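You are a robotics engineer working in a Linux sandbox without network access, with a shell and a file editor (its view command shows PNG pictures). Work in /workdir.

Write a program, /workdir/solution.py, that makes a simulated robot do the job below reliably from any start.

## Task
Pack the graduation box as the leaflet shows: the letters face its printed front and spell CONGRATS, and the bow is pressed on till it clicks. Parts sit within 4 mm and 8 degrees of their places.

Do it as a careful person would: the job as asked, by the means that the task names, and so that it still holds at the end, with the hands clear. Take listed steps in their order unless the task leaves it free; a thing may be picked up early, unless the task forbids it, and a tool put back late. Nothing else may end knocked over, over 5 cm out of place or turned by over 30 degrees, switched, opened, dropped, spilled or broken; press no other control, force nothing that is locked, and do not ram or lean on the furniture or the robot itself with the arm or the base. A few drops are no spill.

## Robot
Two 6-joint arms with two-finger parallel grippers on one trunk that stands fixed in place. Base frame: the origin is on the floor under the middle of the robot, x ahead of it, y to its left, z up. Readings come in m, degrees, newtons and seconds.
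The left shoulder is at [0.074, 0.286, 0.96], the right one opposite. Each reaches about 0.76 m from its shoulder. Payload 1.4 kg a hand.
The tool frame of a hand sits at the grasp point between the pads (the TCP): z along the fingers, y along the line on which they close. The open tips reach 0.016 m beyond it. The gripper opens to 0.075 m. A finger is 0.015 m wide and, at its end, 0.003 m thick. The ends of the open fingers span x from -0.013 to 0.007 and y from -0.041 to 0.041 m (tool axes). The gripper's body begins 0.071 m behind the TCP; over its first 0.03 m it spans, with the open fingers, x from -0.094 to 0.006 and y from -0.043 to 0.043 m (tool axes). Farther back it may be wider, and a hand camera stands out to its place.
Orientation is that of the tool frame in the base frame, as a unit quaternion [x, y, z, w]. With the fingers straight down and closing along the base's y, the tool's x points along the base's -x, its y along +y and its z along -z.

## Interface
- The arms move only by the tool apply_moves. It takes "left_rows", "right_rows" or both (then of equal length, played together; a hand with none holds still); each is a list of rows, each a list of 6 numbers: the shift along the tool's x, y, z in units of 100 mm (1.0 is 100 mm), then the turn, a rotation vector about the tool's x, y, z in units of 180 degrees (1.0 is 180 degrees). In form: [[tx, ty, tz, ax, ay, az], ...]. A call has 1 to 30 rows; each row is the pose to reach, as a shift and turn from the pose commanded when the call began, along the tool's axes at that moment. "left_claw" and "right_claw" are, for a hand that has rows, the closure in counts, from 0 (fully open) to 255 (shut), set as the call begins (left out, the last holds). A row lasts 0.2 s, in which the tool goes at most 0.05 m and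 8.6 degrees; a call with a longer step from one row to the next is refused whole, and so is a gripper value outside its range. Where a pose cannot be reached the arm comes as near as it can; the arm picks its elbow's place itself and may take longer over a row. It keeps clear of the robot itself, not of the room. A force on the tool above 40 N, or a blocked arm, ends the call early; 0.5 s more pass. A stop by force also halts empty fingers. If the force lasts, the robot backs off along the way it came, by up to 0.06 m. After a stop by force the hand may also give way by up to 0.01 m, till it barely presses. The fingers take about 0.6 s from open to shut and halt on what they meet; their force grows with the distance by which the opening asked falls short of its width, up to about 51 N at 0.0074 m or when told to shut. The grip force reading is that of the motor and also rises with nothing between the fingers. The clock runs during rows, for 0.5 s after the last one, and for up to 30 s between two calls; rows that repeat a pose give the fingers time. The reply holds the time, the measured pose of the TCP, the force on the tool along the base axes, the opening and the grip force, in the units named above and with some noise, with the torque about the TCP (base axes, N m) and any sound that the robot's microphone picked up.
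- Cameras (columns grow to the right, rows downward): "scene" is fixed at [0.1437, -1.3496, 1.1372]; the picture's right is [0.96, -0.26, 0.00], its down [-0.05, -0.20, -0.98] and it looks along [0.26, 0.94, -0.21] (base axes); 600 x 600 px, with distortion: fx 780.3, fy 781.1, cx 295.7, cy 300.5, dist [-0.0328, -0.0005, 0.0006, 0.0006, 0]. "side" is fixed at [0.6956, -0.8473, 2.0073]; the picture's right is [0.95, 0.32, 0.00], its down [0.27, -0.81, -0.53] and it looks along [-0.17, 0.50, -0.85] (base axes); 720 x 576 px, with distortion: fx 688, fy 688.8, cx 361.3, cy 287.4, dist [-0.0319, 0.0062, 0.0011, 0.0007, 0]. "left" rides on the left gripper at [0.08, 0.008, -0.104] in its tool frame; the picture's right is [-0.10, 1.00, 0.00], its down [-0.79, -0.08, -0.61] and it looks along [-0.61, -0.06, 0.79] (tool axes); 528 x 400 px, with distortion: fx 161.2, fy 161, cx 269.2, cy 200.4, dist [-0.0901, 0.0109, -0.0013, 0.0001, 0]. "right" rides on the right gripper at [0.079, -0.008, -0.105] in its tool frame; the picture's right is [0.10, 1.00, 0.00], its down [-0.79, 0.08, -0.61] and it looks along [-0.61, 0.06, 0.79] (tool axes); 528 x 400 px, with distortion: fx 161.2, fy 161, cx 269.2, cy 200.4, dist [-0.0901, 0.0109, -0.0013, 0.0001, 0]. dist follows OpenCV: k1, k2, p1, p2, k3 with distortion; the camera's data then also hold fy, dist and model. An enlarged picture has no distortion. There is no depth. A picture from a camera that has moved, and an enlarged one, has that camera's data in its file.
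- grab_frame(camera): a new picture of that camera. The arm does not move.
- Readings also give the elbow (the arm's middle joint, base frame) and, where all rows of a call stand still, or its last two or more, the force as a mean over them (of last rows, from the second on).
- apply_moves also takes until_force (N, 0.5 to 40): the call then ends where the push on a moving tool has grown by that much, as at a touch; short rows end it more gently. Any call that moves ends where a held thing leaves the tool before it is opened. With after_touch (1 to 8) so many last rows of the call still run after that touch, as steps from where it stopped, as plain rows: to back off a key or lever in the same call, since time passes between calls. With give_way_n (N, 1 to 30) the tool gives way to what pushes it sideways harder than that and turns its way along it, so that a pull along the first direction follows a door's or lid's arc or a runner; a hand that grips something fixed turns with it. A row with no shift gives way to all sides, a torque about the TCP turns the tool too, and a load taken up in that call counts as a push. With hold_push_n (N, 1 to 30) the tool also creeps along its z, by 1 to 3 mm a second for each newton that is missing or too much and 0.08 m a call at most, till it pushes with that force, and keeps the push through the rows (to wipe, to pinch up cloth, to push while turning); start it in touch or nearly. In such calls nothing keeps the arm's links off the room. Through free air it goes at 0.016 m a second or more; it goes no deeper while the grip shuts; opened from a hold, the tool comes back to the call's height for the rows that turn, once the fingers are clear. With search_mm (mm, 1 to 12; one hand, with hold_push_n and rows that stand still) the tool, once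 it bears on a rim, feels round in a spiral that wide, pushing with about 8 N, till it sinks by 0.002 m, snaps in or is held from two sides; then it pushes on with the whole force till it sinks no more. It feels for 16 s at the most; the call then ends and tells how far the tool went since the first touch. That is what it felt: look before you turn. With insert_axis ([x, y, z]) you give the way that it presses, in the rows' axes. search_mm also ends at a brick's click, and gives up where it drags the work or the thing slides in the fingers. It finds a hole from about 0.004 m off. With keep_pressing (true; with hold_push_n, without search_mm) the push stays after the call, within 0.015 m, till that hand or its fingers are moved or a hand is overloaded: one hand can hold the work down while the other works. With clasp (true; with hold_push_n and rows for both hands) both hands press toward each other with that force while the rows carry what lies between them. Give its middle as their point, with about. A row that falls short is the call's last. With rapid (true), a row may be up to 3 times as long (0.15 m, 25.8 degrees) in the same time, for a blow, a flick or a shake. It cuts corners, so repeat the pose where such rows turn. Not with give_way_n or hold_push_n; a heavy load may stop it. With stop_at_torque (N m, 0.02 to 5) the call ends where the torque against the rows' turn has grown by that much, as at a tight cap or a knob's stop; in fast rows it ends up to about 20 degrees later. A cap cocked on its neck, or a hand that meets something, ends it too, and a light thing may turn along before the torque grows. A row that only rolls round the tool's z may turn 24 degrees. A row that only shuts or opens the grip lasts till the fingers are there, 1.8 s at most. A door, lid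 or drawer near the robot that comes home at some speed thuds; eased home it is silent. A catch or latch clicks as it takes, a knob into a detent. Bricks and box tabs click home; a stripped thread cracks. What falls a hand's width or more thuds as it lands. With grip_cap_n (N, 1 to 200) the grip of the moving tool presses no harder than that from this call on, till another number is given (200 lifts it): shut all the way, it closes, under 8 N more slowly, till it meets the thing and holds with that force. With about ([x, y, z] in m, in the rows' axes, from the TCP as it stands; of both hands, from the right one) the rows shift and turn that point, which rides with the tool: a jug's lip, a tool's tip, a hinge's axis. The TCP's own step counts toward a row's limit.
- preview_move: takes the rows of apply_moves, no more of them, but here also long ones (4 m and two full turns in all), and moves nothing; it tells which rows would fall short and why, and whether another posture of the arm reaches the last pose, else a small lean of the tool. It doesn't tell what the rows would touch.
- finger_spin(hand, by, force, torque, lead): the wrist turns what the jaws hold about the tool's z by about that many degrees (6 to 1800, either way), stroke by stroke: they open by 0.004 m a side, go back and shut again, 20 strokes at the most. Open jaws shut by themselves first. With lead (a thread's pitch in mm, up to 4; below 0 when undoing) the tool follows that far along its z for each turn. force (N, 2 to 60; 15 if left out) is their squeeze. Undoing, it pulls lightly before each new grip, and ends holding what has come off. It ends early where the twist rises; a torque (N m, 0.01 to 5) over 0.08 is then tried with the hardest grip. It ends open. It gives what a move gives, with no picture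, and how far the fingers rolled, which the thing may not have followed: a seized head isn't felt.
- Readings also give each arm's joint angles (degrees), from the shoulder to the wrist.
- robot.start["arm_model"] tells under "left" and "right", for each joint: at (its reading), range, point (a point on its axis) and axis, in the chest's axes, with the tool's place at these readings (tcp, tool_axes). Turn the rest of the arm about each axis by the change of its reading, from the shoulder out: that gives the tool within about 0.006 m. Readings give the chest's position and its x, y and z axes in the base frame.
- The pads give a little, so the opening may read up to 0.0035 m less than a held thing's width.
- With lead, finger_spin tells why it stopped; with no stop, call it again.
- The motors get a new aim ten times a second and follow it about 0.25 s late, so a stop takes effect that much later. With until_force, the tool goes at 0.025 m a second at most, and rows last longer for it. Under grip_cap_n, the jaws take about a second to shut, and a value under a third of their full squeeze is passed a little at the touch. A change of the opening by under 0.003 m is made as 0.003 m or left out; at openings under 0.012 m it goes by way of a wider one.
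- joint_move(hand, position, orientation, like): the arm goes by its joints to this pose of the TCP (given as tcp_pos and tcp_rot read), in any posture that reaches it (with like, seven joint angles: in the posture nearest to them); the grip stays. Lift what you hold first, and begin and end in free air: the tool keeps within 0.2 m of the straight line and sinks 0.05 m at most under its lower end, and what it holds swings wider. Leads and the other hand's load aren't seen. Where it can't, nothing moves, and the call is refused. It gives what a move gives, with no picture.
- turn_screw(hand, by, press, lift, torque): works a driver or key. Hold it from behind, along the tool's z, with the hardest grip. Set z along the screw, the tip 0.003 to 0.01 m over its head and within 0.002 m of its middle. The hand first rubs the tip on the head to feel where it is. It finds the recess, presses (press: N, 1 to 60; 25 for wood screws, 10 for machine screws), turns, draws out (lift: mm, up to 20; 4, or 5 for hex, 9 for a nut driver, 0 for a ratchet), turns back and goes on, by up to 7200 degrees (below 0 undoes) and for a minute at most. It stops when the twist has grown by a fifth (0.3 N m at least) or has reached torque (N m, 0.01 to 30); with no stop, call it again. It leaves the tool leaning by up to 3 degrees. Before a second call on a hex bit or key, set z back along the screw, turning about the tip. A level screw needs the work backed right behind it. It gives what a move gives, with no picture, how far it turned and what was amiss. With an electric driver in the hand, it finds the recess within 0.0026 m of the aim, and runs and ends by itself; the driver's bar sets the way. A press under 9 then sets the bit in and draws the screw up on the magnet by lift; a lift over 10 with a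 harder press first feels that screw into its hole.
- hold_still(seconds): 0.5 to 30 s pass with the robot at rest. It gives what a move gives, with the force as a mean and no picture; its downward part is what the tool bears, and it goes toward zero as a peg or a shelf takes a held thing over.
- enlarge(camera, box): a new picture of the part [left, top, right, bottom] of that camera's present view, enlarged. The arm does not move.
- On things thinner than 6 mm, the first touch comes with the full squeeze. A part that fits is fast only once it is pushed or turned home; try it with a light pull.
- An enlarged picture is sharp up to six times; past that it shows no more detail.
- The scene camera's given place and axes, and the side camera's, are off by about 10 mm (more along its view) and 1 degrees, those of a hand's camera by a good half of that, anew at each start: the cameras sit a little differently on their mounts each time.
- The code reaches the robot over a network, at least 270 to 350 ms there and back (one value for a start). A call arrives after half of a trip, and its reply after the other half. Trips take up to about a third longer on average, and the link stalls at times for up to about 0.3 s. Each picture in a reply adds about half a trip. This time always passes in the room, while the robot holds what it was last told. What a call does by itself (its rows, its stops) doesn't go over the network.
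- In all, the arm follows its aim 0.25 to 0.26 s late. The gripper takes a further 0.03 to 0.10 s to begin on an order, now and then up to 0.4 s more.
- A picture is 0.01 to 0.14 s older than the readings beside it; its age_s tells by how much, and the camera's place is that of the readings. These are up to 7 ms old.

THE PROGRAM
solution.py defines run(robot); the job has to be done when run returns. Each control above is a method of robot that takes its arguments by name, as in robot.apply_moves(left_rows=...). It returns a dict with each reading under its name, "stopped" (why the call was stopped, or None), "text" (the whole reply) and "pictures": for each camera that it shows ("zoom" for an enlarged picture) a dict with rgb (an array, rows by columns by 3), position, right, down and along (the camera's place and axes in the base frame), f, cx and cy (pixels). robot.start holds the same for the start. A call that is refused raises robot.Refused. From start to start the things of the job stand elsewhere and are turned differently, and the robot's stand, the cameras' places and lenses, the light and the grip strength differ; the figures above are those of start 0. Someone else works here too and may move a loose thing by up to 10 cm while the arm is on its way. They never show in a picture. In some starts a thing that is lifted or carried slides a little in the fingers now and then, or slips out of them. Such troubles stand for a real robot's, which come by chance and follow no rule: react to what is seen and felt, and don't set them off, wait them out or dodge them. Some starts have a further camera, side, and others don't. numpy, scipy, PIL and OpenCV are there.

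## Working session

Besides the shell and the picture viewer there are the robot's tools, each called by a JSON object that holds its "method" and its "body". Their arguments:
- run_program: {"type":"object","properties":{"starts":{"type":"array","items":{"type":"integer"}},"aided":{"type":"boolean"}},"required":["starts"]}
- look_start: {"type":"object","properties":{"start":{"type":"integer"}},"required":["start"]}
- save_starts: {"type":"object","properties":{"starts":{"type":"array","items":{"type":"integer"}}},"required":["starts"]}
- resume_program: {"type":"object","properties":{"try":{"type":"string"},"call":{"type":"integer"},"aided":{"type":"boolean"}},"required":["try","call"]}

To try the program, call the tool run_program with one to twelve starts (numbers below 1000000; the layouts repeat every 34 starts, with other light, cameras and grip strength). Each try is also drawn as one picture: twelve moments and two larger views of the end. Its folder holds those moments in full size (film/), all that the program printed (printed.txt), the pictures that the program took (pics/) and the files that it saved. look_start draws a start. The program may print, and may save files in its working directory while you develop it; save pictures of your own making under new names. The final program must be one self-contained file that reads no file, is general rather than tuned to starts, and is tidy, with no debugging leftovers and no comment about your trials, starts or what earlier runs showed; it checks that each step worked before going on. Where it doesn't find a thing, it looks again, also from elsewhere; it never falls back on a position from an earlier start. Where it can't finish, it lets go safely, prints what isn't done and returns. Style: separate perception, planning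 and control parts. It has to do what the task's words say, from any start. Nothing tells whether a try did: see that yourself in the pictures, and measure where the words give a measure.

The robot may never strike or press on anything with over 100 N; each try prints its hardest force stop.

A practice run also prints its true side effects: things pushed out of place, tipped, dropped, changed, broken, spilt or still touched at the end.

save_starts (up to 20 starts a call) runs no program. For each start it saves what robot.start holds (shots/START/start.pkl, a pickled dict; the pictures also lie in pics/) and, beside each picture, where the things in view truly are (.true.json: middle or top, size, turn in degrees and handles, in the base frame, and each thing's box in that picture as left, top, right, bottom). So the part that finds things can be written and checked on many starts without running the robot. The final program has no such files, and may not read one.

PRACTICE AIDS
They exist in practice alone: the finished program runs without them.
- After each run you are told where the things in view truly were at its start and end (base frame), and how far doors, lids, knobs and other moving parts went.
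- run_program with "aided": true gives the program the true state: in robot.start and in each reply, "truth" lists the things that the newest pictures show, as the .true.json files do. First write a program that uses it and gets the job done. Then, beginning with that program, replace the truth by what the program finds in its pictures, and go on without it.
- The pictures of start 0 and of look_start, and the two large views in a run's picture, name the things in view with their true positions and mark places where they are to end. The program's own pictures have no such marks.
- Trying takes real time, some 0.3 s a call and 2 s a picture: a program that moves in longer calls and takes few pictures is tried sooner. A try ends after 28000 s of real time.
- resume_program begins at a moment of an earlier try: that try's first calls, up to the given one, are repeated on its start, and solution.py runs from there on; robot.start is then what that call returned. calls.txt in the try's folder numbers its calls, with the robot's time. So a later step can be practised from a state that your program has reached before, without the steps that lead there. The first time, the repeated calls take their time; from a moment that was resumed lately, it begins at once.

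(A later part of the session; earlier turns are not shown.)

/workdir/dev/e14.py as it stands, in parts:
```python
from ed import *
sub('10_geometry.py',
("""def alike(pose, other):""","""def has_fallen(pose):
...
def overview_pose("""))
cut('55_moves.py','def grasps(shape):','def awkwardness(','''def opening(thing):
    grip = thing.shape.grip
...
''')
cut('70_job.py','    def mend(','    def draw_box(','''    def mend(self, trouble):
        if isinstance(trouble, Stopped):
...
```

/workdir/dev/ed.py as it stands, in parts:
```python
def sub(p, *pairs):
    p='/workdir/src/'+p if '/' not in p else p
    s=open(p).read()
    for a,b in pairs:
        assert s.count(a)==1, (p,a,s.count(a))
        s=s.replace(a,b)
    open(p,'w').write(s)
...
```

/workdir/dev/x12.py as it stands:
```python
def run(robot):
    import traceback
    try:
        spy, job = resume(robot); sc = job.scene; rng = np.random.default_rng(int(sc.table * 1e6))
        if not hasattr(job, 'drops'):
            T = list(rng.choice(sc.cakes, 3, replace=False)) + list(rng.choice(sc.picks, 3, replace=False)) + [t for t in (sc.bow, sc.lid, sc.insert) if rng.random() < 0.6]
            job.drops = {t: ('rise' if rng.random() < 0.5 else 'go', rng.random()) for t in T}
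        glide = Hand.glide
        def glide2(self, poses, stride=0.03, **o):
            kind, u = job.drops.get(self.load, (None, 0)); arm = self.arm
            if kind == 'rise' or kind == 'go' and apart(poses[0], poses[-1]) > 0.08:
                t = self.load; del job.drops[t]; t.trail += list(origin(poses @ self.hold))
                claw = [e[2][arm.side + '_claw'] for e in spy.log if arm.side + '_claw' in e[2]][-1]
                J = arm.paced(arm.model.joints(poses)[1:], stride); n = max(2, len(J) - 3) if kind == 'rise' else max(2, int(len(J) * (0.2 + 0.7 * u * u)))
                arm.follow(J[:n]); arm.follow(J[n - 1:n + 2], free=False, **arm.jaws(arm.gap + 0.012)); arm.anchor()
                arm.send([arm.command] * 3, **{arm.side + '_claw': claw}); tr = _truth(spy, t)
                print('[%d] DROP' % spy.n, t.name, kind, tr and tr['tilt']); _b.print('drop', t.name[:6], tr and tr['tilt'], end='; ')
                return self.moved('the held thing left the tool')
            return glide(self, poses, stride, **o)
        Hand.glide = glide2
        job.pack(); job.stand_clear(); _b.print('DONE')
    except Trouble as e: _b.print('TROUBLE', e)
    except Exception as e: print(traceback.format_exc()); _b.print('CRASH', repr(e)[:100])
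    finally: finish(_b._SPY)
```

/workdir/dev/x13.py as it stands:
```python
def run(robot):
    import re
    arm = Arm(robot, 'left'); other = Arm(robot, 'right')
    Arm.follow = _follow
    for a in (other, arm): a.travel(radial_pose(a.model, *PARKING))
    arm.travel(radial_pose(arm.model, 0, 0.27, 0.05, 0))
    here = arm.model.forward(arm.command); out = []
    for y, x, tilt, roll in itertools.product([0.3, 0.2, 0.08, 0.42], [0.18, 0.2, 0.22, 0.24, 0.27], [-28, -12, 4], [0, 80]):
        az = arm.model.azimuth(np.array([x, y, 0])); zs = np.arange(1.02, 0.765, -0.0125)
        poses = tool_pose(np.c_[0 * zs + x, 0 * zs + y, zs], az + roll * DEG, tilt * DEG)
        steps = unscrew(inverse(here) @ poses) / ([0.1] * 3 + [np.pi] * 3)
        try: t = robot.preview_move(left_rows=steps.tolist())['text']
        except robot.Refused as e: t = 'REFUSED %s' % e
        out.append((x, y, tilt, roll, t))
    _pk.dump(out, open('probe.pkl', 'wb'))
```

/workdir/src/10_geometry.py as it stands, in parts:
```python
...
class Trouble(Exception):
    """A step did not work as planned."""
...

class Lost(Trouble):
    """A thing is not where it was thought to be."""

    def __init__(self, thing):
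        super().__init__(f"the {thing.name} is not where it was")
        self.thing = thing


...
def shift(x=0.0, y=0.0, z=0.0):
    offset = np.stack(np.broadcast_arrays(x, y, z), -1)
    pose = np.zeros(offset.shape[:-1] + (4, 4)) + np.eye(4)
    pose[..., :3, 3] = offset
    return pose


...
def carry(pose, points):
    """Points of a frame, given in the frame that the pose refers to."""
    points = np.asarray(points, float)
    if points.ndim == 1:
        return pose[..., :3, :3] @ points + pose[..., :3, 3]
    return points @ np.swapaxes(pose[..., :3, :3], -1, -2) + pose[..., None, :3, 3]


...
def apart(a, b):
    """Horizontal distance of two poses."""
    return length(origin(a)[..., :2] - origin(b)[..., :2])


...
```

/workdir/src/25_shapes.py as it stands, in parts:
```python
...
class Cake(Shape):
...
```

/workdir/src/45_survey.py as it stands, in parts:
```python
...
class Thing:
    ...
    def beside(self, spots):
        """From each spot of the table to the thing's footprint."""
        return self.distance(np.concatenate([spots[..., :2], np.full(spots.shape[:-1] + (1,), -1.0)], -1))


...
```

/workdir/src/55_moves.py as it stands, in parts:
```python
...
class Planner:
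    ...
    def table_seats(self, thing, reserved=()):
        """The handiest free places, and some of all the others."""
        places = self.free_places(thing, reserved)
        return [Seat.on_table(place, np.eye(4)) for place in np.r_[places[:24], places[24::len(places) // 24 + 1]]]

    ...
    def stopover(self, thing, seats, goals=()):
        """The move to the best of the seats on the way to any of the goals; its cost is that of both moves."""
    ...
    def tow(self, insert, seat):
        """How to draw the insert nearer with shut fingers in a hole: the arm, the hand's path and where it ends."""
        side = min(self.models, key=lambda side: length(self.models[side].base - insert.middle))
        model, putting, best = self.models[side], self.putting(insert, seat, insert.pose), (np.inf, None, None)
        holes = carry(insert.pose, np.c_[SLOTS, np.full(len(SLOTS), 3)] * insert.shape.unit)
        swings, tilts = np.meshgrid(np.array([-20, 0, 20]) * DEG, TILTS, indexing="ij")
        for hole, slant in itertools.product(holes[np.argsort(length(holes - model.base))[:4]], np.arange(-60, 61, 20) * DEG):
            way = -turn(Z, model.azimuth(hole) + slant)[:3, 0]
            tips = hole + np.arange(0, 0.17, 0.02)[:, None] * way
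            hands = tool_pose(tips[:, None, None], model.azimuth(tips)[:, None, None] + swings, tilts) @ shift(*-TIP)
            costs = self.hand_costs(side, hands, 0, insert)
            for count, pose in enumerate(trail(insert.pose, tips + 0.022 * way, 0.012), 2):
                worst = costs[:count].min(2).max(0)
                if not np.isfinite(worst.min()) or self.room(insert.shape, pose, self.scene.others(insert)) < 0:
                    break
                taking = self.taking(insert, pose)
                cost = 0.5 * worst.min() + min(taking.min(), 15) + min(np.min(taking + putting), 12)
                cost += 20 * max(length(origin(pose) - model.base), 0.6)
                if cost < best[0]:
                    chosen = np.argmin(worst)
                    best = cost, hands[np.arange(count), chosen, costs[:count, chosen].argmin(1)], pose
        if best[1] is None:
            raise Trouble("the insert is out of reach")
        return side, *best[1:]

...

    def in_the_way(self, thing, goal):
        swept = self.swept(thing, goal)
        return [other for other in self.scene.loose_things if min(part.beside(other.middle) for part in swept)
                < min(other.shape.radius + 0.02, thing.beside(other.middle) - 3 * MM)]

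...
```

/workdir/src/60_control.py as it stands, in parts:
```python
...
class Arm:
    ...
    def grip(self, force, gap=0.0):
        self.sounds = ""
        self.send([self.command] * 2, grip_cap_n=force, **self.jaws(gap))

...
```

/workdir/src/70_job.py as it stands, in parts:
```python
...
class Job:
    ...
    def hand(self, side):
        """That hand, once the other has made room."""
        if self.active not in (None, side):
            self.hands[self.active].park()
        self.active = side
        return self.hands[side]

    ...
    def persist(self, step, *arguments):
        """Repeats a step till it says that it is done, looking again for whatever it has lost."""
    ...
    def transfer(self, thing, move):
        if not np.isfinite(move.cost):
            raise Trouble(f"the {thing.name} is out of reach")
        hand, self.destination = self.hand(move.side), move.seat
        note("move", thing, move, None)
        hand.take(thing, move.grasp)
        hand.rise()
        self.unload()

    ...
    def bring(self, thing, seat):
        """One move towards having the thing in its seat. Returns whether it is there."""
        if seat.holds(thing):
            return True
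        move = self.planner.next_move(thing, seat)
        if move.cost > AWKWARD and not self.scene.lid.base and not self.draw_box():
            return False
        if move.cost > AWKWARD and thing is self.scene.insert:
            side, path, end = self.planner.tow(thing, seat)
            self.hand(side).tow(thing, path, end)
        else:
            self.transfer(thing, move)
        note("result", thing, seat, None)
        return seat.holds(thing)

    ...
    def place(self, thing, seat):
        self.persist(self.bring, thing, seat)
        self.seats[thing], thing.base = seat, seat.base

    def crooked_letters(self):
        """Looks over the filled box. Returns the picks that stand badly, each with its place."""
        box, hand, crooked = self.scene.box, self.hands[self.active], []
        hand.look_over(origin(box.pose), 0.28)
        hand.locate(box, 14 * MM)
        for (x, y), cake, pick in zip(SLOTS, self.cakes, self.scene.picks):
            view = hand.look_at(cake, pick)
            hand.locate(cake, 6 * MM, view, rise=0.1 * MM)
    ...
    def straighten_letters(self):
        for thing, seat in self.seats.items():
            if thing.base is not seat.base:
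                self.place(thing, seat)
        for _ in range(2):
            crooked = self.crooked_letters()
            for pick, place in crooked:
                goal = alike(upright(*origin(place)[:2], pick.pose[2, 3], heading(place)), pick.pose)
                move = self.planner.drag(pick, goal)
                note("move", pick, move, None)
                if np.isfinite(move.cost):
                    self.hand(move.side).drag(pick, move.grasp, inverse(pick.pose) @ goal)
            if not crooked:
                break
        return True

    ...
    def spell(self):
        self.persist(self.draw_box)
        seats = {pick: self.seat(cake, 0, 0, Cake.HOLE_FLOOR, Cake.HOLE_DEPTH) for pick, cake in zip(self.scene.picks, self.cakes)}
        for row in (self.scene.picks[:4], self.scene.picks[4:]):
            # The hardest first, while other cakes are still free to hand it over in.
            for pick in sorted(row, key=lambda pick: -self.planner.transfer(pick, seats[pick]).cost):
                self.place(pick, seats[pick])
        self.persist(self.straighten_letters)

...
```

```bash
cd /workdir/dev && python3 - <<'E'
from ed import *
sub('10_geometry.py',
('''class Lost(Trouble):''','''class OutOfReach(Trouble):
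    """No hand can take a thing where it is."""

    def __init__(self, thing):
        super().__init__(f"the {thing.name} is out of reach")


class Lost(Trouble):'''))
sub('55_moves.py',
('raise Trouble("the insert is out of reach")','raise OutOfReach(insert)'),
('''    def in_the_way(self, thing, goal):''','''    def freeing(self, thing):
        """A cake or the bow that hems a fallen thing in, and the move that takes it away."""
        head, reserved = carry(thing.pose, [0, 0, thing.shape.grip.height * thing.shape.unit]), [replace(thing, shape=Elbowroom())]
        reserved[0].pose = shift(*head)
        for other in sorted(self.scene.cakes + [self.scene.bow], key=lambda other: other.beside(head)):
            if other is not thing and other.beside(head) < 0.06:
                move = self.stopover(other, self.table_seats(other, reserved))
                if np.isfinite(move.cost):
                    return other, move
        raise OutOfReach(thing)

    def in_the_way(self, thing, goal):'''))
sub('55_moves.py',
('''        head, reserved = carry(thing.pose, [0, 0, thing.shape.grip.height * thing.shape.unit]), [replace(thing, shape=Elbowroom())]
        reserved[0].pose = shift(*head)
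''','''        head = carry(thing.pose, [0, 0, thing.shape.grip.height * thing.shape.unit])
        reserved = [Thing("room for the hand", Cake(3), shift(*head))]
'''))
sub('70_job.py',
('raise Trouble(f"the {thing.name} is out of reach")','raise OutOfReach(thing)'),
('''            self.hand(side).tow(thing, path, end)
        else:''','''            self.hand(side).tow(thing, path, end)
        elif np.isinf(move.cost) and thing.shape.patch:
            self.transfer(*self.planner.freeing(thing))
        else:'''),
('''        self.persist(self.bring, thing, seat)
        self.seats[thing], thing.base = seat, seat.base
''','''        """Seats the thing, and then whatever has come out of its seat meanwhile."""
        self.persist(self.bring, thing, seat)
        self.seats[thing], thing.base = seat, seat.base
        for other, its_seat in self.seats.items():
            if other.base is not its_seat.base:
                self.place(other, its_seat)

    def try_placing(self, thing, seat):
        with contextlib.suppress(OutOfReach):
            self.place(thing, seat)
        return thing in self.seats
'''),
('''        for thing, seat in self.seats.items():
            if thing.base is not seat.base:
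                self.place(thing, seat)
        for _ in range(2):''','''        self.restore()
        for _ in range(2):'''),
('''        self.seats[thing], thing.base = seat, seat.base
        for other, its_seat in self.seats.items():
            if other.base is not its_seat.base:
                self.place(other, its_seat)
''','''        self.seats[thing], thing.base = seat, seat.base
        self.restore()

    def restore(self):
        """Puts back whatever has come out of its seat."""
        for thing, seat in self.seats.items():
            if thing.base is not seat.base:
                self.place(thing, seat)
'''),
('''        """Seats the thing, and then whatever has come out of its seat meanwhile."""
''',''),
('''        for row in (self.scene.picks[:4], self.scene.picks[4:]):
''','''        hemmed_in = []
        for row in (self.scene.picks[:4], self.scene.picks[4:]):
'''),
('''                self.place(pick, seats[pick])
        self.persist(self.straighten_letters)''','''                hemmed_in = [other for other in [pick] + hemmed_in if not self.try_placing(other, seats[other])]
        for pick in hemmed_in:
            self.place(pick, seats[pick])
        self.persist(self.straighten_letters)'''))
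s=open('x12.py').read()
s=s.replace("""T = list(rng.choice(sc.cakes, 3, replace=False)) + list(rng.choice(sc.picks, 3, replace=False)) + [t for t in (sc.bow, sc.lid, sc.insert) if rng.random() < 0.6]""","""T = list(rng.choice(sc.cakes, 2, replace=False)) + list(rng.choice(sc.picks, 4, replace=False)) + [sc.bow]""")
s=s.replace("('rise' if rng.random() < 0.5 else 'go', rng.random())","('rise' if rng.random() < 0.5 else 'next', rng.random())")
s=s.replace("""            if kind == 'rise' or kind == 'go' and apart(poses[0], poses[-1]) > 0.08:""","""            if kind == 'next': job.drops[self.load] = 'go', u
            if kind in ('rise', 'go'):""").replace("if kind == 'rise' else max(2, int(len(J) * (0.2 + 0.7 * u * u)))","if apart(poses[0], poses[-1]) < 0.1 else max(2, int(len(J) * (0.1 + 0.2 * u)))")
open('x13.py','w').write(s)
E
cd .. && ./build.sh x13 && sed -n '/def place(/,/def crooked/p' src/70_job.py; grep -n "dataclass" src/45_survey.py
```

```text
    def place(self, thing, seat):
        self.persist(self.bring, thing, seat)
        self.seats[thing], thing.base = seat, seat.base
        self.restore()

    def restore(self):
        """Puts back whatever has come out of its seat."""
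        for thing, seat in self.seats.items():
            if thing.base is not seat.base:
                self.place(thing, seat)

    def try_placing(self, thing, seat):
        with contextlib.suppress(OutOfReach):
            self.place(thing, seat)
        return thing in self.seats

    def crooked_letters(self):
7:@dataclass(eq=False)
44:@dataclass(eq=False)
```

{"method": "run_program", "body": {"starts": [38,44,75,69,71,77,81,82], "aided": true}}

```text
start 38: the program ran to its end; ended at 364 s after 167 calls; force stops 0; side effects: none; picture: runs/074_start38/film.png
truly, at the start (base frame, m): graduation gift box middle [0.499, -0.105, 0.747], turned -97.0 degrees; card insert middle [0.615, -0.511, 0.752], turned 60.0 degrees; chocolate bite cake middle [0.381, -0.01, 0.754], turned 136.0 degrees; lemon bite cake middle [0.604, 0.076, 0.754], turned -151.0 degrees; red velvet bite cake middle [0.63, -0.075, 0.754], turned 56.0 degrees; lemon bite cake middle [0.468, 0.123, 0.754], turned -46.0 degrees; lemon bite cake middle [0.425, 0.206, 0.754], turned -71.0 degrees; red velvet bite cake middle [0.379, 0.083, 0.754], turned -178.0 degrees; lemon bite cake middle [0.415, 0.281, 0.754], turned 154.0 degrees; chocolate bite cake middle [0.478, 0.383, 0.754], turned -43.0 degrees; red letter pick middle [0.313, -0.36, 0.766], turned -101.0 degrees; orange letter pick middle [0.354, -0.419, 0.766], turned -101.0 degrees; yellow letter pick middle [0.332, -0.263, 0.766], turned -101.0 degrees; green letter pick middle [0.373, -0.322, 0.766], turned -101.0 degrees; teal letter pick middle [0.303, -0.409, 0.766], turned -101.0 degrees; blue letter pick middle [0.382, -0.273, 0.766], turned -101.0 degrees
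truly, at the end (base frame, m): graduation gift box middle [0.499, -0.105, 0.747], turned -97.0 degrees; card insert middle [0.615, -0.511, 0.752], turned 60.0 degrees; chocolate bite cake middle [0.381, -0.01, 0.754], turned 136.0 degrees; lemon bite cake middle [0.604, 0.076, 0.754], turned -151.0 degrees; red velvet bite cake middle [0.63, -0.075, 0.754], turned 56.0 degrees; lemon bite cake middle [0.468, 0.123, 0.754], turned -46.0 degrees; lemon bite cake middle [0.425, 0.206, 0.754], turned -71.0 degrees; red velvet bite cake middle [0.379, 0.083, 0.754], turned -178.0 degrees; lemon bite cake middle [0.415, 0.281, 0.754], turned 154.0 degrees; chocolate bite cake middle [0.478, 0.383, 0.754], turned -43.0 degrees; red letter pick middle [0.313, -0.36, 0.766], turned -101.0 degrees; orange letter pick middle [0.354, -0.419, 0.766], turned -101.0 degrees; yellow letter pick middle [0.332, -0.263, 0.766], turned -101.0 degrees; green letter pick middle [0.373, -0.322, 0.766], turned -101.0 degrees; teal letter pick middle [0.303, -0.409, 0.766], turned -101.0 degrees; blue letter pick middle [0.382, -0.273, 0.766], turned -101.0 degrees
TROUBLE the rack was not found

start 44: the program ran to its end; ended at 1870 s after 1037 calls; force stops 0; side effects: none; picture: runs/074_start44/film.png
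truly, at the start (base frame, m): graduation gift box middle [0.601, -0.027, 0.757], turned -112.0 degrees; card insert middle [0.724, -0.341, 0.762], turned 163.0 degrees; chocolate bite cake middle [0.389, 0.073, 0.765], turned -2.0 degrees; lemon bite cake middle [0.419, 0.403, 0.765], turned -52.0 degrees; red velvet bite cake middle [0.431, 0.489, 0.765], turned 13.0 degrees; lemon bite cake middle [0.424, 0.317, 0.765], turned 2.0 degrees; lemon bite cake middle [0.635, 0.217, 0.765], turned 158.0 degrees; red velvet bite cake middle [0.506, 0.387, 0.765], turned -16.0 degrees; lemon bite cake middle [0.521, 0.246, 0.765], turned -47.0 degrees; chocolate bite cake middle [0.419, 0.165, 0.765], turned -49.0 degrees; red letter pick middle [0.422, -0.329, 0.777], turned -99.0 degrees; orange letter pick middle [0.468, -0.388, 0.777], turned -99.0 degrees; yellow letter pick middle [0.439, -0.227, 0.777], turned -99.0 degrees; green letter pick middle [0.483, -0.286, 0.777], turned -99.0 degrees; teal letter pick middle [0.415, -0.38, 0.777], turned -99.0 degrees; blue letter pick middle [0.491, -0.235, 0.777], turned -99.0 degrees
truly, at the end (base frame, m): graduation gift box middle [0.45, -0.031, 0.757], turned -90.0 degrees; card insert middle [0.45, -0.032, 0.766], turned -89.0 degrees; chocolate bite cake middle [0.483, 0.062, 0.769], turned -23.0 degrees; lemon bite cake middle [0.483, 0.0, 0.769], turned -68.0 degrees; red velvet bite cake middle [0.416, 0.0, 0.769], turned -67.0 degrees; lemon bite cake middle [0.416, 0.061, 0.769], turned -19.0 degrees; lemon bite cake middle [0.416, -0.063, 0.769], turned 144.0 degrees; red velvet bite cake middle [0.483, -0.062, 0.769], turned -68.0 degrees; lemon bite cake middle [0.485, -0.124, 0.769], turned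 -69.0 degrees; chocolate bite cake middle [0.435, -0.448, 0.765], turned -128.0 degrees; red letter pick middle [0.482, 0.061, 0.796], turned -90.0 degrees; orange letter pick middle [0.484, -0.001, 0.796], turned -90.0 degrees; yellow letter pick middle [0.483, -0.062, 0.795], turned -90.0 degrees; green letter pick middle [0.486, -0.124, 0.795], turned -90.0 degrees; teal letter pick middle [0.417, 0.062, 0.795], turned -91.0 degrees; blue letter pick middle [0.524, -0.239, 0.749], turned -170.0 degrees
drop bow None; [133] lost bow; drop red ve 0; [402] lost red velvet cake; drop chocol 0; [496] lost chocolate cake; drop pick O 5; [584] lost pick O; drop pick G 7; [676] lost pick G; drop pick A 90; [786] lost pick A; drop pick T None; [846] lost pick T; TROUBLE the pick A is out of reach

start 75: the program ran to its end; ended at 2121 s after 1210 calls; force stops 0; side effects: none; picture: runs/074_start75/film.png
truly, at the start (base frame, m): graduation gift box middle [0.636, -0.09, 0.744], turned 93.0 degrees; card insert middle [0.586, -0.448, 0.749], turned 79.0 degrees; chocolate bite cake middle [0.469, 0.032, 0.751], turned -59.0 degrees; lemon bite cake middle [0.398, 0.441, 0.751], turned -97.0 degrees; red velvet bite cake middle [0.371, 0.184, 0.751], turned -73.0 degrees; lemon bite cake middle [0.465, 0.123, 0.751], turned -55.0 degrees; lemon bite cake middle [0.372, -0.002, 0.751], turned 12.0 degrees; red velvet bite cake middle [0.37, 0.338, 0.751], turned 83.0 degrees; lemon bite cake middle [0.443, 0.245, 0.751], turned -69.0 degrees; chocolate bite cake middle [0.442, 0.354, 0.751], turned -180.0 degrees; red letter pick middle [0.396, -0.321, 0.763], turned -87.0 degrees; orange letter pick middle [0.45, -0.368, 0.763], turned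 -87.0 degrees; yellow letter pick middle [0.39, -0.222, 0.763], turned -87.0 degrees; green letter pick middle [0.445, -0.269, 0.763], turned -87.0 degrees; teal letter pick middle [0.398, -0.371, 0.763], turned -87.0 degrees; blue letter pick middle [0.442, -0.219, 0.763], turned -87.0 degrees
truly, at the end (base frame, m): graduation gift box middle [0.502, -0.035, 0.744], turned 117.0 degrees; card insert middle [0.501, -0.034, 0.753], turned 116.0 degrees; chocolate bite cake middle [0.492, 0.061, 0.755], turned -53.0 degrees; lemon bite cake middle [0.571, -0.1, 0.755], turned -161.0 degrees; red velvet bite cake middle [0.545, -0.047, 0.755], turned -86.0 degrees; lemon bite cake middle [0.432, 0.031, 0.755], turned -42.0 degrees; lemon bite cake middle [0.485, -0.076, 0.755], turned 4.0 degrees; red velvet bite cake middle [0.459, -0.022, 0.755], turned 49.0 degrees; lemon bite cake middle [0.517, 0.007, 0.755], turned -131.0 degrees; chocolate bite cake middle [0.513, -0.13, 0.755], turned 171.0 degrees; red letter pick middle [0.514, -0.129, 0.781], turned -63.0 degrees; orange letter pick middle [0.485, -0.077, 0.781], turned -63.0 degrees; yellow letter pick middle [0.459, -0.023, 0.781], turned -63.0 degrees; green letter pick middle [0.431, -0.27, 0.755], turned -21.0 degrees; teal letter pick middle [0.4, -0.371, 0.763], turned -87.0 degrees; blue letter pick middle [0.443, -0.219, 0.763], turned -87.0 degrees
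drop lemon  0; [178] lost lemon cake; drop bow None; [229] lost bow; [283] lost insert; drop red ve 0; [562] lost red velvet cake; drop pick G 90; [698] lost pick G; [709] lost pick G; [719] lost pick G; drop pick O 7; [805] lost pick O; [891] thud']; drop pick T None; [891] lost pick T; TROUBLE a step kept failing

start 69: the program ran to its end; ended at 1995 s after 1104 calls; force stops 0; side effects: none; picture: runs/074_start69/film.png
truly, at the start (base frame, m): graduation gift box middle [0.504, 0.026, 0.749], turned -91.0 degrees; card insert middle [0.62, -0.343, 0.754], turned 89.0 degrees; chocolate bite cake middle [0.414, 0.3, 0.756], turned 139.0 degrees; lemon bite cake middle [0.31, 0.128, 0.756], turned 105.0 degrees; red velvet bite cake middle [0.638, 0.05, 0.756], turned -74.0 degrees; lemon bite cake middle [0.523, 0.227, 0.756], turned -130.0 degrees; lemon bite cake middle [0.41, 0.559, 0.756], turned -138.0 degrees; red velvet bite cake middle [0.481, 0.482, 0.756], turned -82.0 degrees; lemon bite cake middle [0.489, 0.403, 0.756], turned -3.0 degrees; chocolate bite cake middle [0.325, 0.206, 0.756], turned 102.0 degrees; red letter pick middle [0.448, -0.302, 0.768], turned -92.0 degrees; orange letter pick middle [0.499, -0.354, 0.768], turned -92.0 degrees; yellow letter pick middle [0.451, -0.201, 0.768], turned -92.0 degrees; green letter pick middle [0.502, -0.253, 0.768], turned -92.0 degrees; teal letter pick middle [0.447, -0.352, 0.768], turned -92.0 degrees; blue letter pick middle [0.503, -0.202, 0.768], turned -92.0 degrees
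truly, at the end (base frame, m): graduation gift box middle [0.428, -0.002, 0.749], turned -68.0 degrees; card insert middle [0.428, -0.001, 0.758], turned 112.0 degrees; chocolate bite cake middle [0.431, -0.098, 0.76], turned 135.0 degrees; lemon bite cake middle [0.447, 0.04, 0.76], turned 165.0 degrees; red velvet bite cake middle [0.386, 0.015, 0.76], turned -90.0 degrees; lemon bite cake middle [0.408, -0.043, 0.76], turned 180.0 degrees; lemon bite cake middle [0.362, 0.068, 0.76], turned -180.0 degrees; red velvet bite cake middle [0.469, -0.017, 0.76], turned -151.0 degrees; lemon bite cake middle [0.494, -0.073, 0.76], turned -60.0 degrees; chocolate bite cake middle [0.422, 0.095, 0.76], turned 84.0 degrees; red letter pick middle [0.424, 0.096, 0.786], turned -68.0 degrees; orange letter pick middle [0.448, 0.041, 0.787], turned -68.0 degrees; yellow letter pick middle [0.468, -0.017, 0.786], turned -67.0 degrees; green letter pick middle [0.494, -0.072, 0.786], turned -68.0 degrees; teal letter pick middle [0.362, 0.067, 0.787], turned -68.0 degrees; blue letter pick middle [0.387, 0.014, 0.787], turned -68.0 degrees
drop bow None; [131] lost bow; drop red ve 0; [323] lost red velvet cake; drop lemon  0; [423] lost lemon cake; drop pick N 8; [722] lost pick N; drop pick A 6; [841] lost pick A; drop pick T None; [896] lost pick T; drop pick S None; [951] lost pick S; [1099] snap']; DONE

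start 71: the program ran to its end; ended at 314 s after 143 calls; force stops 0; side effects: none; picture: runs/074_start71/film.png
truly, at the start (base frame, m): graduation gift box middle [0.538, -0.024, 0.742], turned -86.0 degrees; card insert middle [0.673, -0.426, 0.747], turned -149.0 degrees; chocolate bite cake middle [0.688, 0.021, 0.75], turned -100.0 degrees; lemon bite cake middle [0.378, 0.496, 0.75], turned -88.0 degrees; red velvet bite cake middle [0.362, 0.048, 0.75], turned 63.0 degrees; lemon bite cake middle [0.683, 0.132, 0.75], turned 96.0 degrees; lemon bite cake middle [0.418, 0.285, 0.75], turned -112.0 degrees; red velvet bite cake middle [0.431, 0.378, 0.75], turned 80.0 degrees; lemon bite cake middle [0.449, 0.163, 0.75], turned 138.0 degrees; chocolate bite cake middle [0.556, 0.197, 0.75], turned 13.0 degrees; red letter pick middle [0.384, -0.328, 0.761], turned -92.0 degrees; orange letter pick middle [0.433, -0.378, 0.761], turned -92.0 degrees; yellow letter pick middle [0.389, -0.231, 0.761], turned -92.0 degrees; green letter pick middle [0.437, -0.281, 0.761], turned -92.0 degrees; teal letter pick middle [0.382, -0.376, 0.761], turned -92.0 degrees; blue letter pick middle [0.438, -0.232, 0.761], turned -92.0 degrees
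truly, at the end (base frame, m): graduation gift box middle [0.538, -0.024, 0.742], turned -86.0 degrees; card insert middle [0.673, -0.426, 0.747], turned -149.0 degrees; chocolate bite cake middle [0.688, 0.021, 0.75], turned -100.0 degrees; lemon bite cake middle [0.378, 0.496, 0.75], turned -88.0 degrees; red velvet bite cake middle [0.459, 0.237, 0.75], turned 97.0 degrees; lemon bite cake middle [0.683, 0.132, 0.75], turned 96.0 degrees; lemon bite cake middle [0.418, 0.285, 0.75], turned -112.0 degrees; red velvet bite cake middle [0.431, 0.378, 0.75], turned 80.0 degrees; lemon bite cake middle [0.449, 0.163, 0.75], turned 138.0 degrees; chocolate bite cake middle [0.556, 0.197, 0.75], turned 13.0 degrees; red letter pick middle [0.384, -0.328, 0.761], turned -92.0 degrees; orange letter pick middle [0.433, -0.378, 0.761], turned -92.0 degrees; yellow letter pick middle [0.389, -0.231, 0.761], turned -92.0 degrees; green letter pick middle [0.437, -0.281, 0.761], turned -92.0 degrees; teal letter pick middle [0.382, -0.376, 0.761], turned -92.0 degrees; blue letter pick middle [0.438, -0.232, 0.761], turned -92.0 degrees
drop bow None; [135] lost bow; TROUBLE the bow is out of reach

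start 77: the program ran to its end; ended at 1757 s after 915 calls; force stops 0; side effects: grad letter c is still touched; picture: runs/074_start77/film.png
truly, at the start (base frame, m): graduation gift box middle [0.588, 0.105, 0.744], turned -88.0 degrees; card insert middle [0.752, -0.272, 0.749], turned -59.0 degrees; chocolate bite cake middle [0.511, 0.412, 0.751], turned -68.0 degrees; lemon bite cake middle [0.485, 0.504, 0.751], turned 177.0 degrees; red velvet bite cake middle [0.736, 0.09, 0.751], turned -50.0 degrees; lemon bite cake middle [0.471, 0.572, 0.751], turned 12.0 degrees; lemon bite cake middle [0.396, 0.487, 0.751], turned 121.0 degrees; red velvet bite cake middle [0.626, 0.309, 0.751], turned -30.0 degrees; lemon bite cake middle [0.477, 0.306, 0.751], turned -171.0 degrees; chocolate bite cake middle [0.406, 0.28, 0.751], turned -22.0 degrees; red letter pick middle [0.452, -0.206, 0.763], turned -107.0 degrees; orange letter pick middle [0.488, -0.271, 0.763], turned -107.0 degrees; yellow letter pick middle [0.481, -0.108, 0.763], turned -107.0 degrees; green letter pick middle [0.518, -0.172, 0.763], turned -107.0 degrees; teal letter pick middle [0.437, -0.256, 0.763], turned -107.0 degrees; blue letter pick middle [0.532, -0.123, 0.763], turned -107.0 degrees
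truly, at the end (base frame, m): graduation gift box middle [0.544, -0.027, 0.778], turned -110.0 degrees; card insert middle [0.546, -0.024, 0.787], turned -110.0 degrees; chocolate bite cake middle [0.608, 0.05, 0.766], turned -133.0 degrees; lemon bite cake middle [0.504, -0.039, 0.797], turned 137.0 degrees; red velvet bite cake middle [0.525, 0.016, 0.781], turned -40.0 degrees; lemon bite cake middle [0.582, -0.211, 0.751], turned -112.0 degrees; lemon bite cake middle [0.545, 0.073, 0.766], turned 62.0 degrees; red velvet bite cake middle [0.568, -0.062, 0.797], turned -86.0 degrees; lemon bite cake middle [0.588, -0.006, 0.781], turned -178.0 degrees; chocolate bite cake middle [0.52, 0.301, 0.751], turned -23.0 degrees; red letter pick middle [0.303, -0.474, 0.968], turned -123.0 degrees; orange letter pick middle [0.489, -0.271, 0.763], turned -116.0 degrees; yellow letter pick middle [0.482, -0.106, 0.763], turned -106.0 degrees; green letter pick middle [0.517, -0.172, 0.763], turned -107.0 degrees; teal letter pick middle [0.437, -0.256, 0.763], turned -107.0 degrees; blue letter pick middle [0.533, -0.12, 0.763], turned -106.0 degrees
drop bow None; [132] lost bow; drop lemon  0; [347] lost lemon cake; drop lemon  0; [497] lost lemon cake; drop pick C 90; [584] lost pick C; [670] lost pick C; [754] lost pick C; [797] lost pick C; [863] lost box; TROUBLE the box was not found again

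start 81: the program ran to its end; ended at 1618 s after 855 calls; force stops 0; side effects: none; picture: runs/074_start81/film.png
truly, at the start (base frame, m): graduation gift box middle [0.441, -0.05, 0.757], turned -87.0 degrees; card insert middle [0.515, -0.44, 0.762], turned -51.0 degrees; chocolate bite cake middle [0.381, 0.313, 0.764], turned -121.0 degrees; lemon bite cake middle [0.281, 0.464, 0.764], turned -143.0 degrees; red velvet bite cake middle [0.307, 0.103, 0.764], turned -80.0 degrees; lemon bite cake middle [0.293, 0.191, 0.764], turned -11.0 degrees; lemon bite cake middle [0.264, 0.35, 0.764], turned 25.0 degrees; red velvet bite cake middle [0.364, 0.413, 0.764], turned 3.0 degrees; lemon bite cake middle [0.575, -0.014, 0.764], turned 165.0 degrees; chocolate bite cake middle [0.518, 0.155, 0.764], turned -26.0 degrees; red letter pick middle [0.282, -0.32, 0.775], turned -103.0 degrees; orange letter pick middle [0.319, -0.377, 0.775], turned -103.0 degrees; yellow letter pick middle [0.303, -0.225, 0.775], turned -103.0 degrees; green letter pick middle [0.341, -0.283, 0.775], turned -103.0 degrees; teal letter pick middle [0.27, -0.366, 0.775], turned -103.0 degrees; blue letter pick middle [0.351, -0.237, 0.775], turned -103.0 degrees
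truly, at the end (base frame, m): graduation gift box middle [0.441, -0.05, 0.757], turned -87.0 degrees; card insert middle [0.441, -0.051, 0.765], turned -87.0 degrees; chocolate bite cake middle [0.468, 0.038, 0.768], turned -152.0 degrees; lemon bite cake middle [0.471, -0.021, 0.768], turned 162.0 degrees; red velvet bite cake middle [0.475, -0.078, 0.768], turned -154.0 degrees; lemon bite cake middle [0.476, -0.136, 0.768], turned -14.0 degrees; lemon bite cake middle [0.405, 0.033, 0.768], turned -20.0 degrees; red velvet bite cake middle [0.408, -0.023, 0.768], turned -64.0 degrees; lemon bite cake middle [0.412, -0.081, 0.768], turned -169.0 degrees; chocolate bite cake middle [0.416, -0.138, 0.768], turned -64.0 degrees; red letter pick middle [0.469, 0.038, 0.793], turned -86.0 degrees; orange letter pick middle [0.472, -0.021, 0.793], turned -87.0 degrees; yellow letter pick middle [0.475, -0.078, 0.793], turned -87.0 degrees; green letter pick middle [0.477, -0.136, 0.793], turned -87.0 degrees; teal letter pick middle [0.404, 0.033, 0.793], turned -87.0 degrees; blue letter pick middle [0.407, -0.023, 0.793], turned -87.0 degrees
drop lemon  0; [173] lost lemon cake; drop chocol 0; [444] lost chocolate cake; drop pick O 2; [550] lost pick O; drop pick N 6; [605] lost pick N; drop pick S None; [762] lost pick S; drop pick T None; [817] lost pick T; TROUBLE the pick T is out of reach

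start 82: the program ran to its end; ended at 2613 s after 1429 calls; force stops 0; side effects: none; picture: runs/074_start82/film.png
truly, at the start (base frame, m): graduation gift box middle [0.543, -0.024, 0.751], turned -93.0 degrees; card insert middle [0.727, -0.397, 0.756], turned -22.0 degrees; chocolate bite cake middle [0.554, 0.35, 0.758], turned 71.0 degrees; lemon bite cake middle [0.405, 0.376, 0.758], turned 9.0 degrees; red velvet bite cake middle [0.394, 0.128, 0.758], turned -142.0 degrees; lemon bite cake middle [0.5, 0.265, 0.758], turned -178.0 degrees; lemon bite cake middle [0.55, 0.433, 0.758], turned -88.0 degrees; red velvet bite cake middle [0.405, 0.227, 0.758], turned -50.0 degrees; lemon bite cake middle [0.454, 0.459, 0.758], turned -169.0 degrees; chocolate bite cake middle [0.4, 0.054, 0.758], turned -24.0 degrees; red letter pick middle [0.39, -0.331, 0.77], turned -77.0 degrees; orange letter pick middle [0.452, -0.367, 0.77], turned -77.0 degrees; yellow letter pick middle [0.367, -0.234, 0.77], turned -77.0 degrees; green letter pick middle [0.429, -0.271, 0.77], turned -77.0 degrees; teal letter pick middle [0.402, -0.379, 0.77], turned -77.0 degrees; blue letter pick middle [0.418, -0.222, 0.77], turned -77.0 degrees
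truly, at the end (base frame, m): graduation gift box middle [0.449, -0.025, 0.751], turned -82.0 degrees; card insert middle [0.449, -0.025, 0.759], turned 98.0 degrees; chocolate bite cake middle [0.428, -0.118, 0.762], turned 31.0 degrees; lemon bite cake middle [0.403, 0.058, 0.762], turned -60.0 degrees; red velvet bite cake middle [0.484, -0.049, 0.762], turned -149.0 degrees; lemon bite cake middle [0.42, -0.057, 0.762], turned -180.0 degrees; lemon bite cake middle [0.477, 0.009, 0.762], turned -106.0 degrees; red velvet bite cake middle [0.413, 0.0, 0.762], turned -59.0 degrees; lemon bite cake middle [0.494, -0.108, 0.762], turned 106.0 degrees; chocolate bite cake middle [0.469, 0.067, 0.762], turned -14.0 degrees; red letter pick middle [0.468, 0.068, 0.788], turned -83.0 degrees; orange letter pick middle [0.477, 0.008, 0.788], turned -82.0 degrees; yellow letter pick middle [0.484, -0.049, 0.788], turned -82.0 degrees; green letter pick middle [0.494, -0.108, 0.788], turned -82.0 degrees; teal letter pick middle [0.403, 0.058, 0.788], turned 98.0 degrees; blue letter pick middle [0.412, 0.0, 0.788], turned -82.0 degrees
drop bow None; [163] lost bow; drop lemon  0; [419] lost lemon cake; drop chocol 0; [544] lost chocolate cake; drop pick N 5; [664] lost pick N; drop pick R 90; [756] lost pick R; [776] lost pick R; [789] lost pick R; [962] lost pick R; [1063] lost box; [1083] lost box; drop pick T None; [1198] lost pick T; drop pick S None; [1259] lost pick S; [1424] snap']; DONE
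```

```bash
cd /workdir; ls; ls src dev | head -250; wc -l src/*; cat build.sh; ls runs | tail -20
```

```text
__pycache__
build.sh
dev
keep
pics
runs
shots
solution.py
src
src_bak_063
src_bak_066
src_bak_071
src_bak_073
start0
dev:
a.txt
a1.py
a2.py
a3.py
b.txt
base0.py
cal.pkl
chk.py
drops.py
e.py
e1.py
e10.py
e11.py
e12.py
e13.py
e14.py
e2.py
e3.py
e4.py
e5.py
e6.py
e7.py
e8.py
e9.py
ed.py
fallen.pkl
fit0.py
g.png
g1.png
g1.py
g2.png
g2.py
g3.py
g4.py
g5.py
grid.py
keep.sh
kin0.py
m_scene0.png
m_scene1.png
m_side0.png
m_side1.png
mont.py
mp.py
o.sh
off.py
out.txt
prep.py
runs.py
scenes.pkl
story.py
sweep.pkl
t1.py
t10.py
t100.py
t101.py
t102.py
t103.py
t104.py
t105.py
t106.py
t107.py
t108.py
t109.py
t11.py
t110.py
t12.py
t120.py
t121.py
t122.py
t123.py
t124.py
t125.py
t126.py
t127.py
t128.py
t129.py
t13.py
t130.py
t130_base.pkl
t130_sheen.pkl
t130_tip3.pkl
t130_v3.pkl
t131.py
t132.py
t133.py
t134.py
t135.py
t136.py
t137.py
t138.pkl
t138.py
t139.py
t14.py
t140.py
t141.py
t142.py
t143.py
t144.py
t145.py
t146.py
t147.py
t15.py
t16.py
t17.py
t18.py
t19.py
t2.py
t20.py
t21.py
t22.py
t23.py
t24.py
t25.py
t26.py
t27.py
t28.py
t29.py
t3.py
t30.py
t31.py
t32.py
t33.py
t34.py
t35.py
t36.py
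t37.py
t38.py
t39.py
t4.py
t40.py
t41.py
t42.py
t43.py
t44.py
t45.py
t46.py
t47.py
t48.py
t5.py
t50.py
t51.py
t52.py
t53.py
t54.py
t55.py
t56.py
t57.py
t58.py
t59.py
t6.py
t60.py
t61.py
t62.py
t63.py
t64.pkl
t64.py
t65.py
t7.py
t70.py
t71.py
t72.py
t73.py
t74.py
t75.py
t76.py
t77.py
t78.py
t8.py
t80.py
t81.py
t82.py
t83.py
t9.py
t90.py
t91.py
t92.py
t93.py
t94.py
t95.py
t96.py
t97.py
t98.py
t99.py
tl.py
tr.py
v.py
vv.py
wrap.py
x1.py
x10.py
x11.py
x12.py
x13.py
x14.py
x2.py
x3.py
x4.py
x5.py
x6.py
x7.py
x8.py
x9.py

src:
10_geometry.py
20_robot.py
25_shapes.py
30_vision.py
40_calibration.py
45_survey.py
50_planning.py
55_moves.py
60_control.py
65_hand.py
70_job.py
90_run.py
   171 src/10_geometry.py
   136 src/20_robot.py
   455 src/25_shapes.py
   340 src/30_vision.py
   107 src/40_calibration.py
   297 src/45_survey.py
    63 src/50_planning.py
   402 src/55_moves.py
   173 src/60_control.py
   292 src/65_hand.py
   271 src/70_job.py
    10 src/90_run.py
  2717 total
#!/bin/bash
# build.sh [experiment [snapshot.pkl]]: with an experiment file the development wrapper is added
cd /workdir
if [ -n "$1" ]; then cat src/[0-8]*.py dev/wrap.py dev/$1.py > solution.py; else cat src/*.py | grep -Ev '^\s*(if fit: )?note\(' > solution.py; fi
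if [ -n "$2" ]; then python3 -c "
import sys,zlib,base64,re
f=sys.argv[1]; print('SNAP_N =',re.findall(r'job(\d+)',f)[0]); print('SNAP =',repr(base64.b85encode(zlib.compress(open(f,'rb').read())).decode()))" $2 >> solution.py; fi
python3 -m py_compile solution.py
073_start120
073_start34
073_start36
073_start38
073_start40
073_start44
073_start49
073_start50
073_start75
073_start80
073_start85
073_start87
074_start38
074_start44
074_start69
074_start71
074_start75
074_start77
074_start81
074_start82
```

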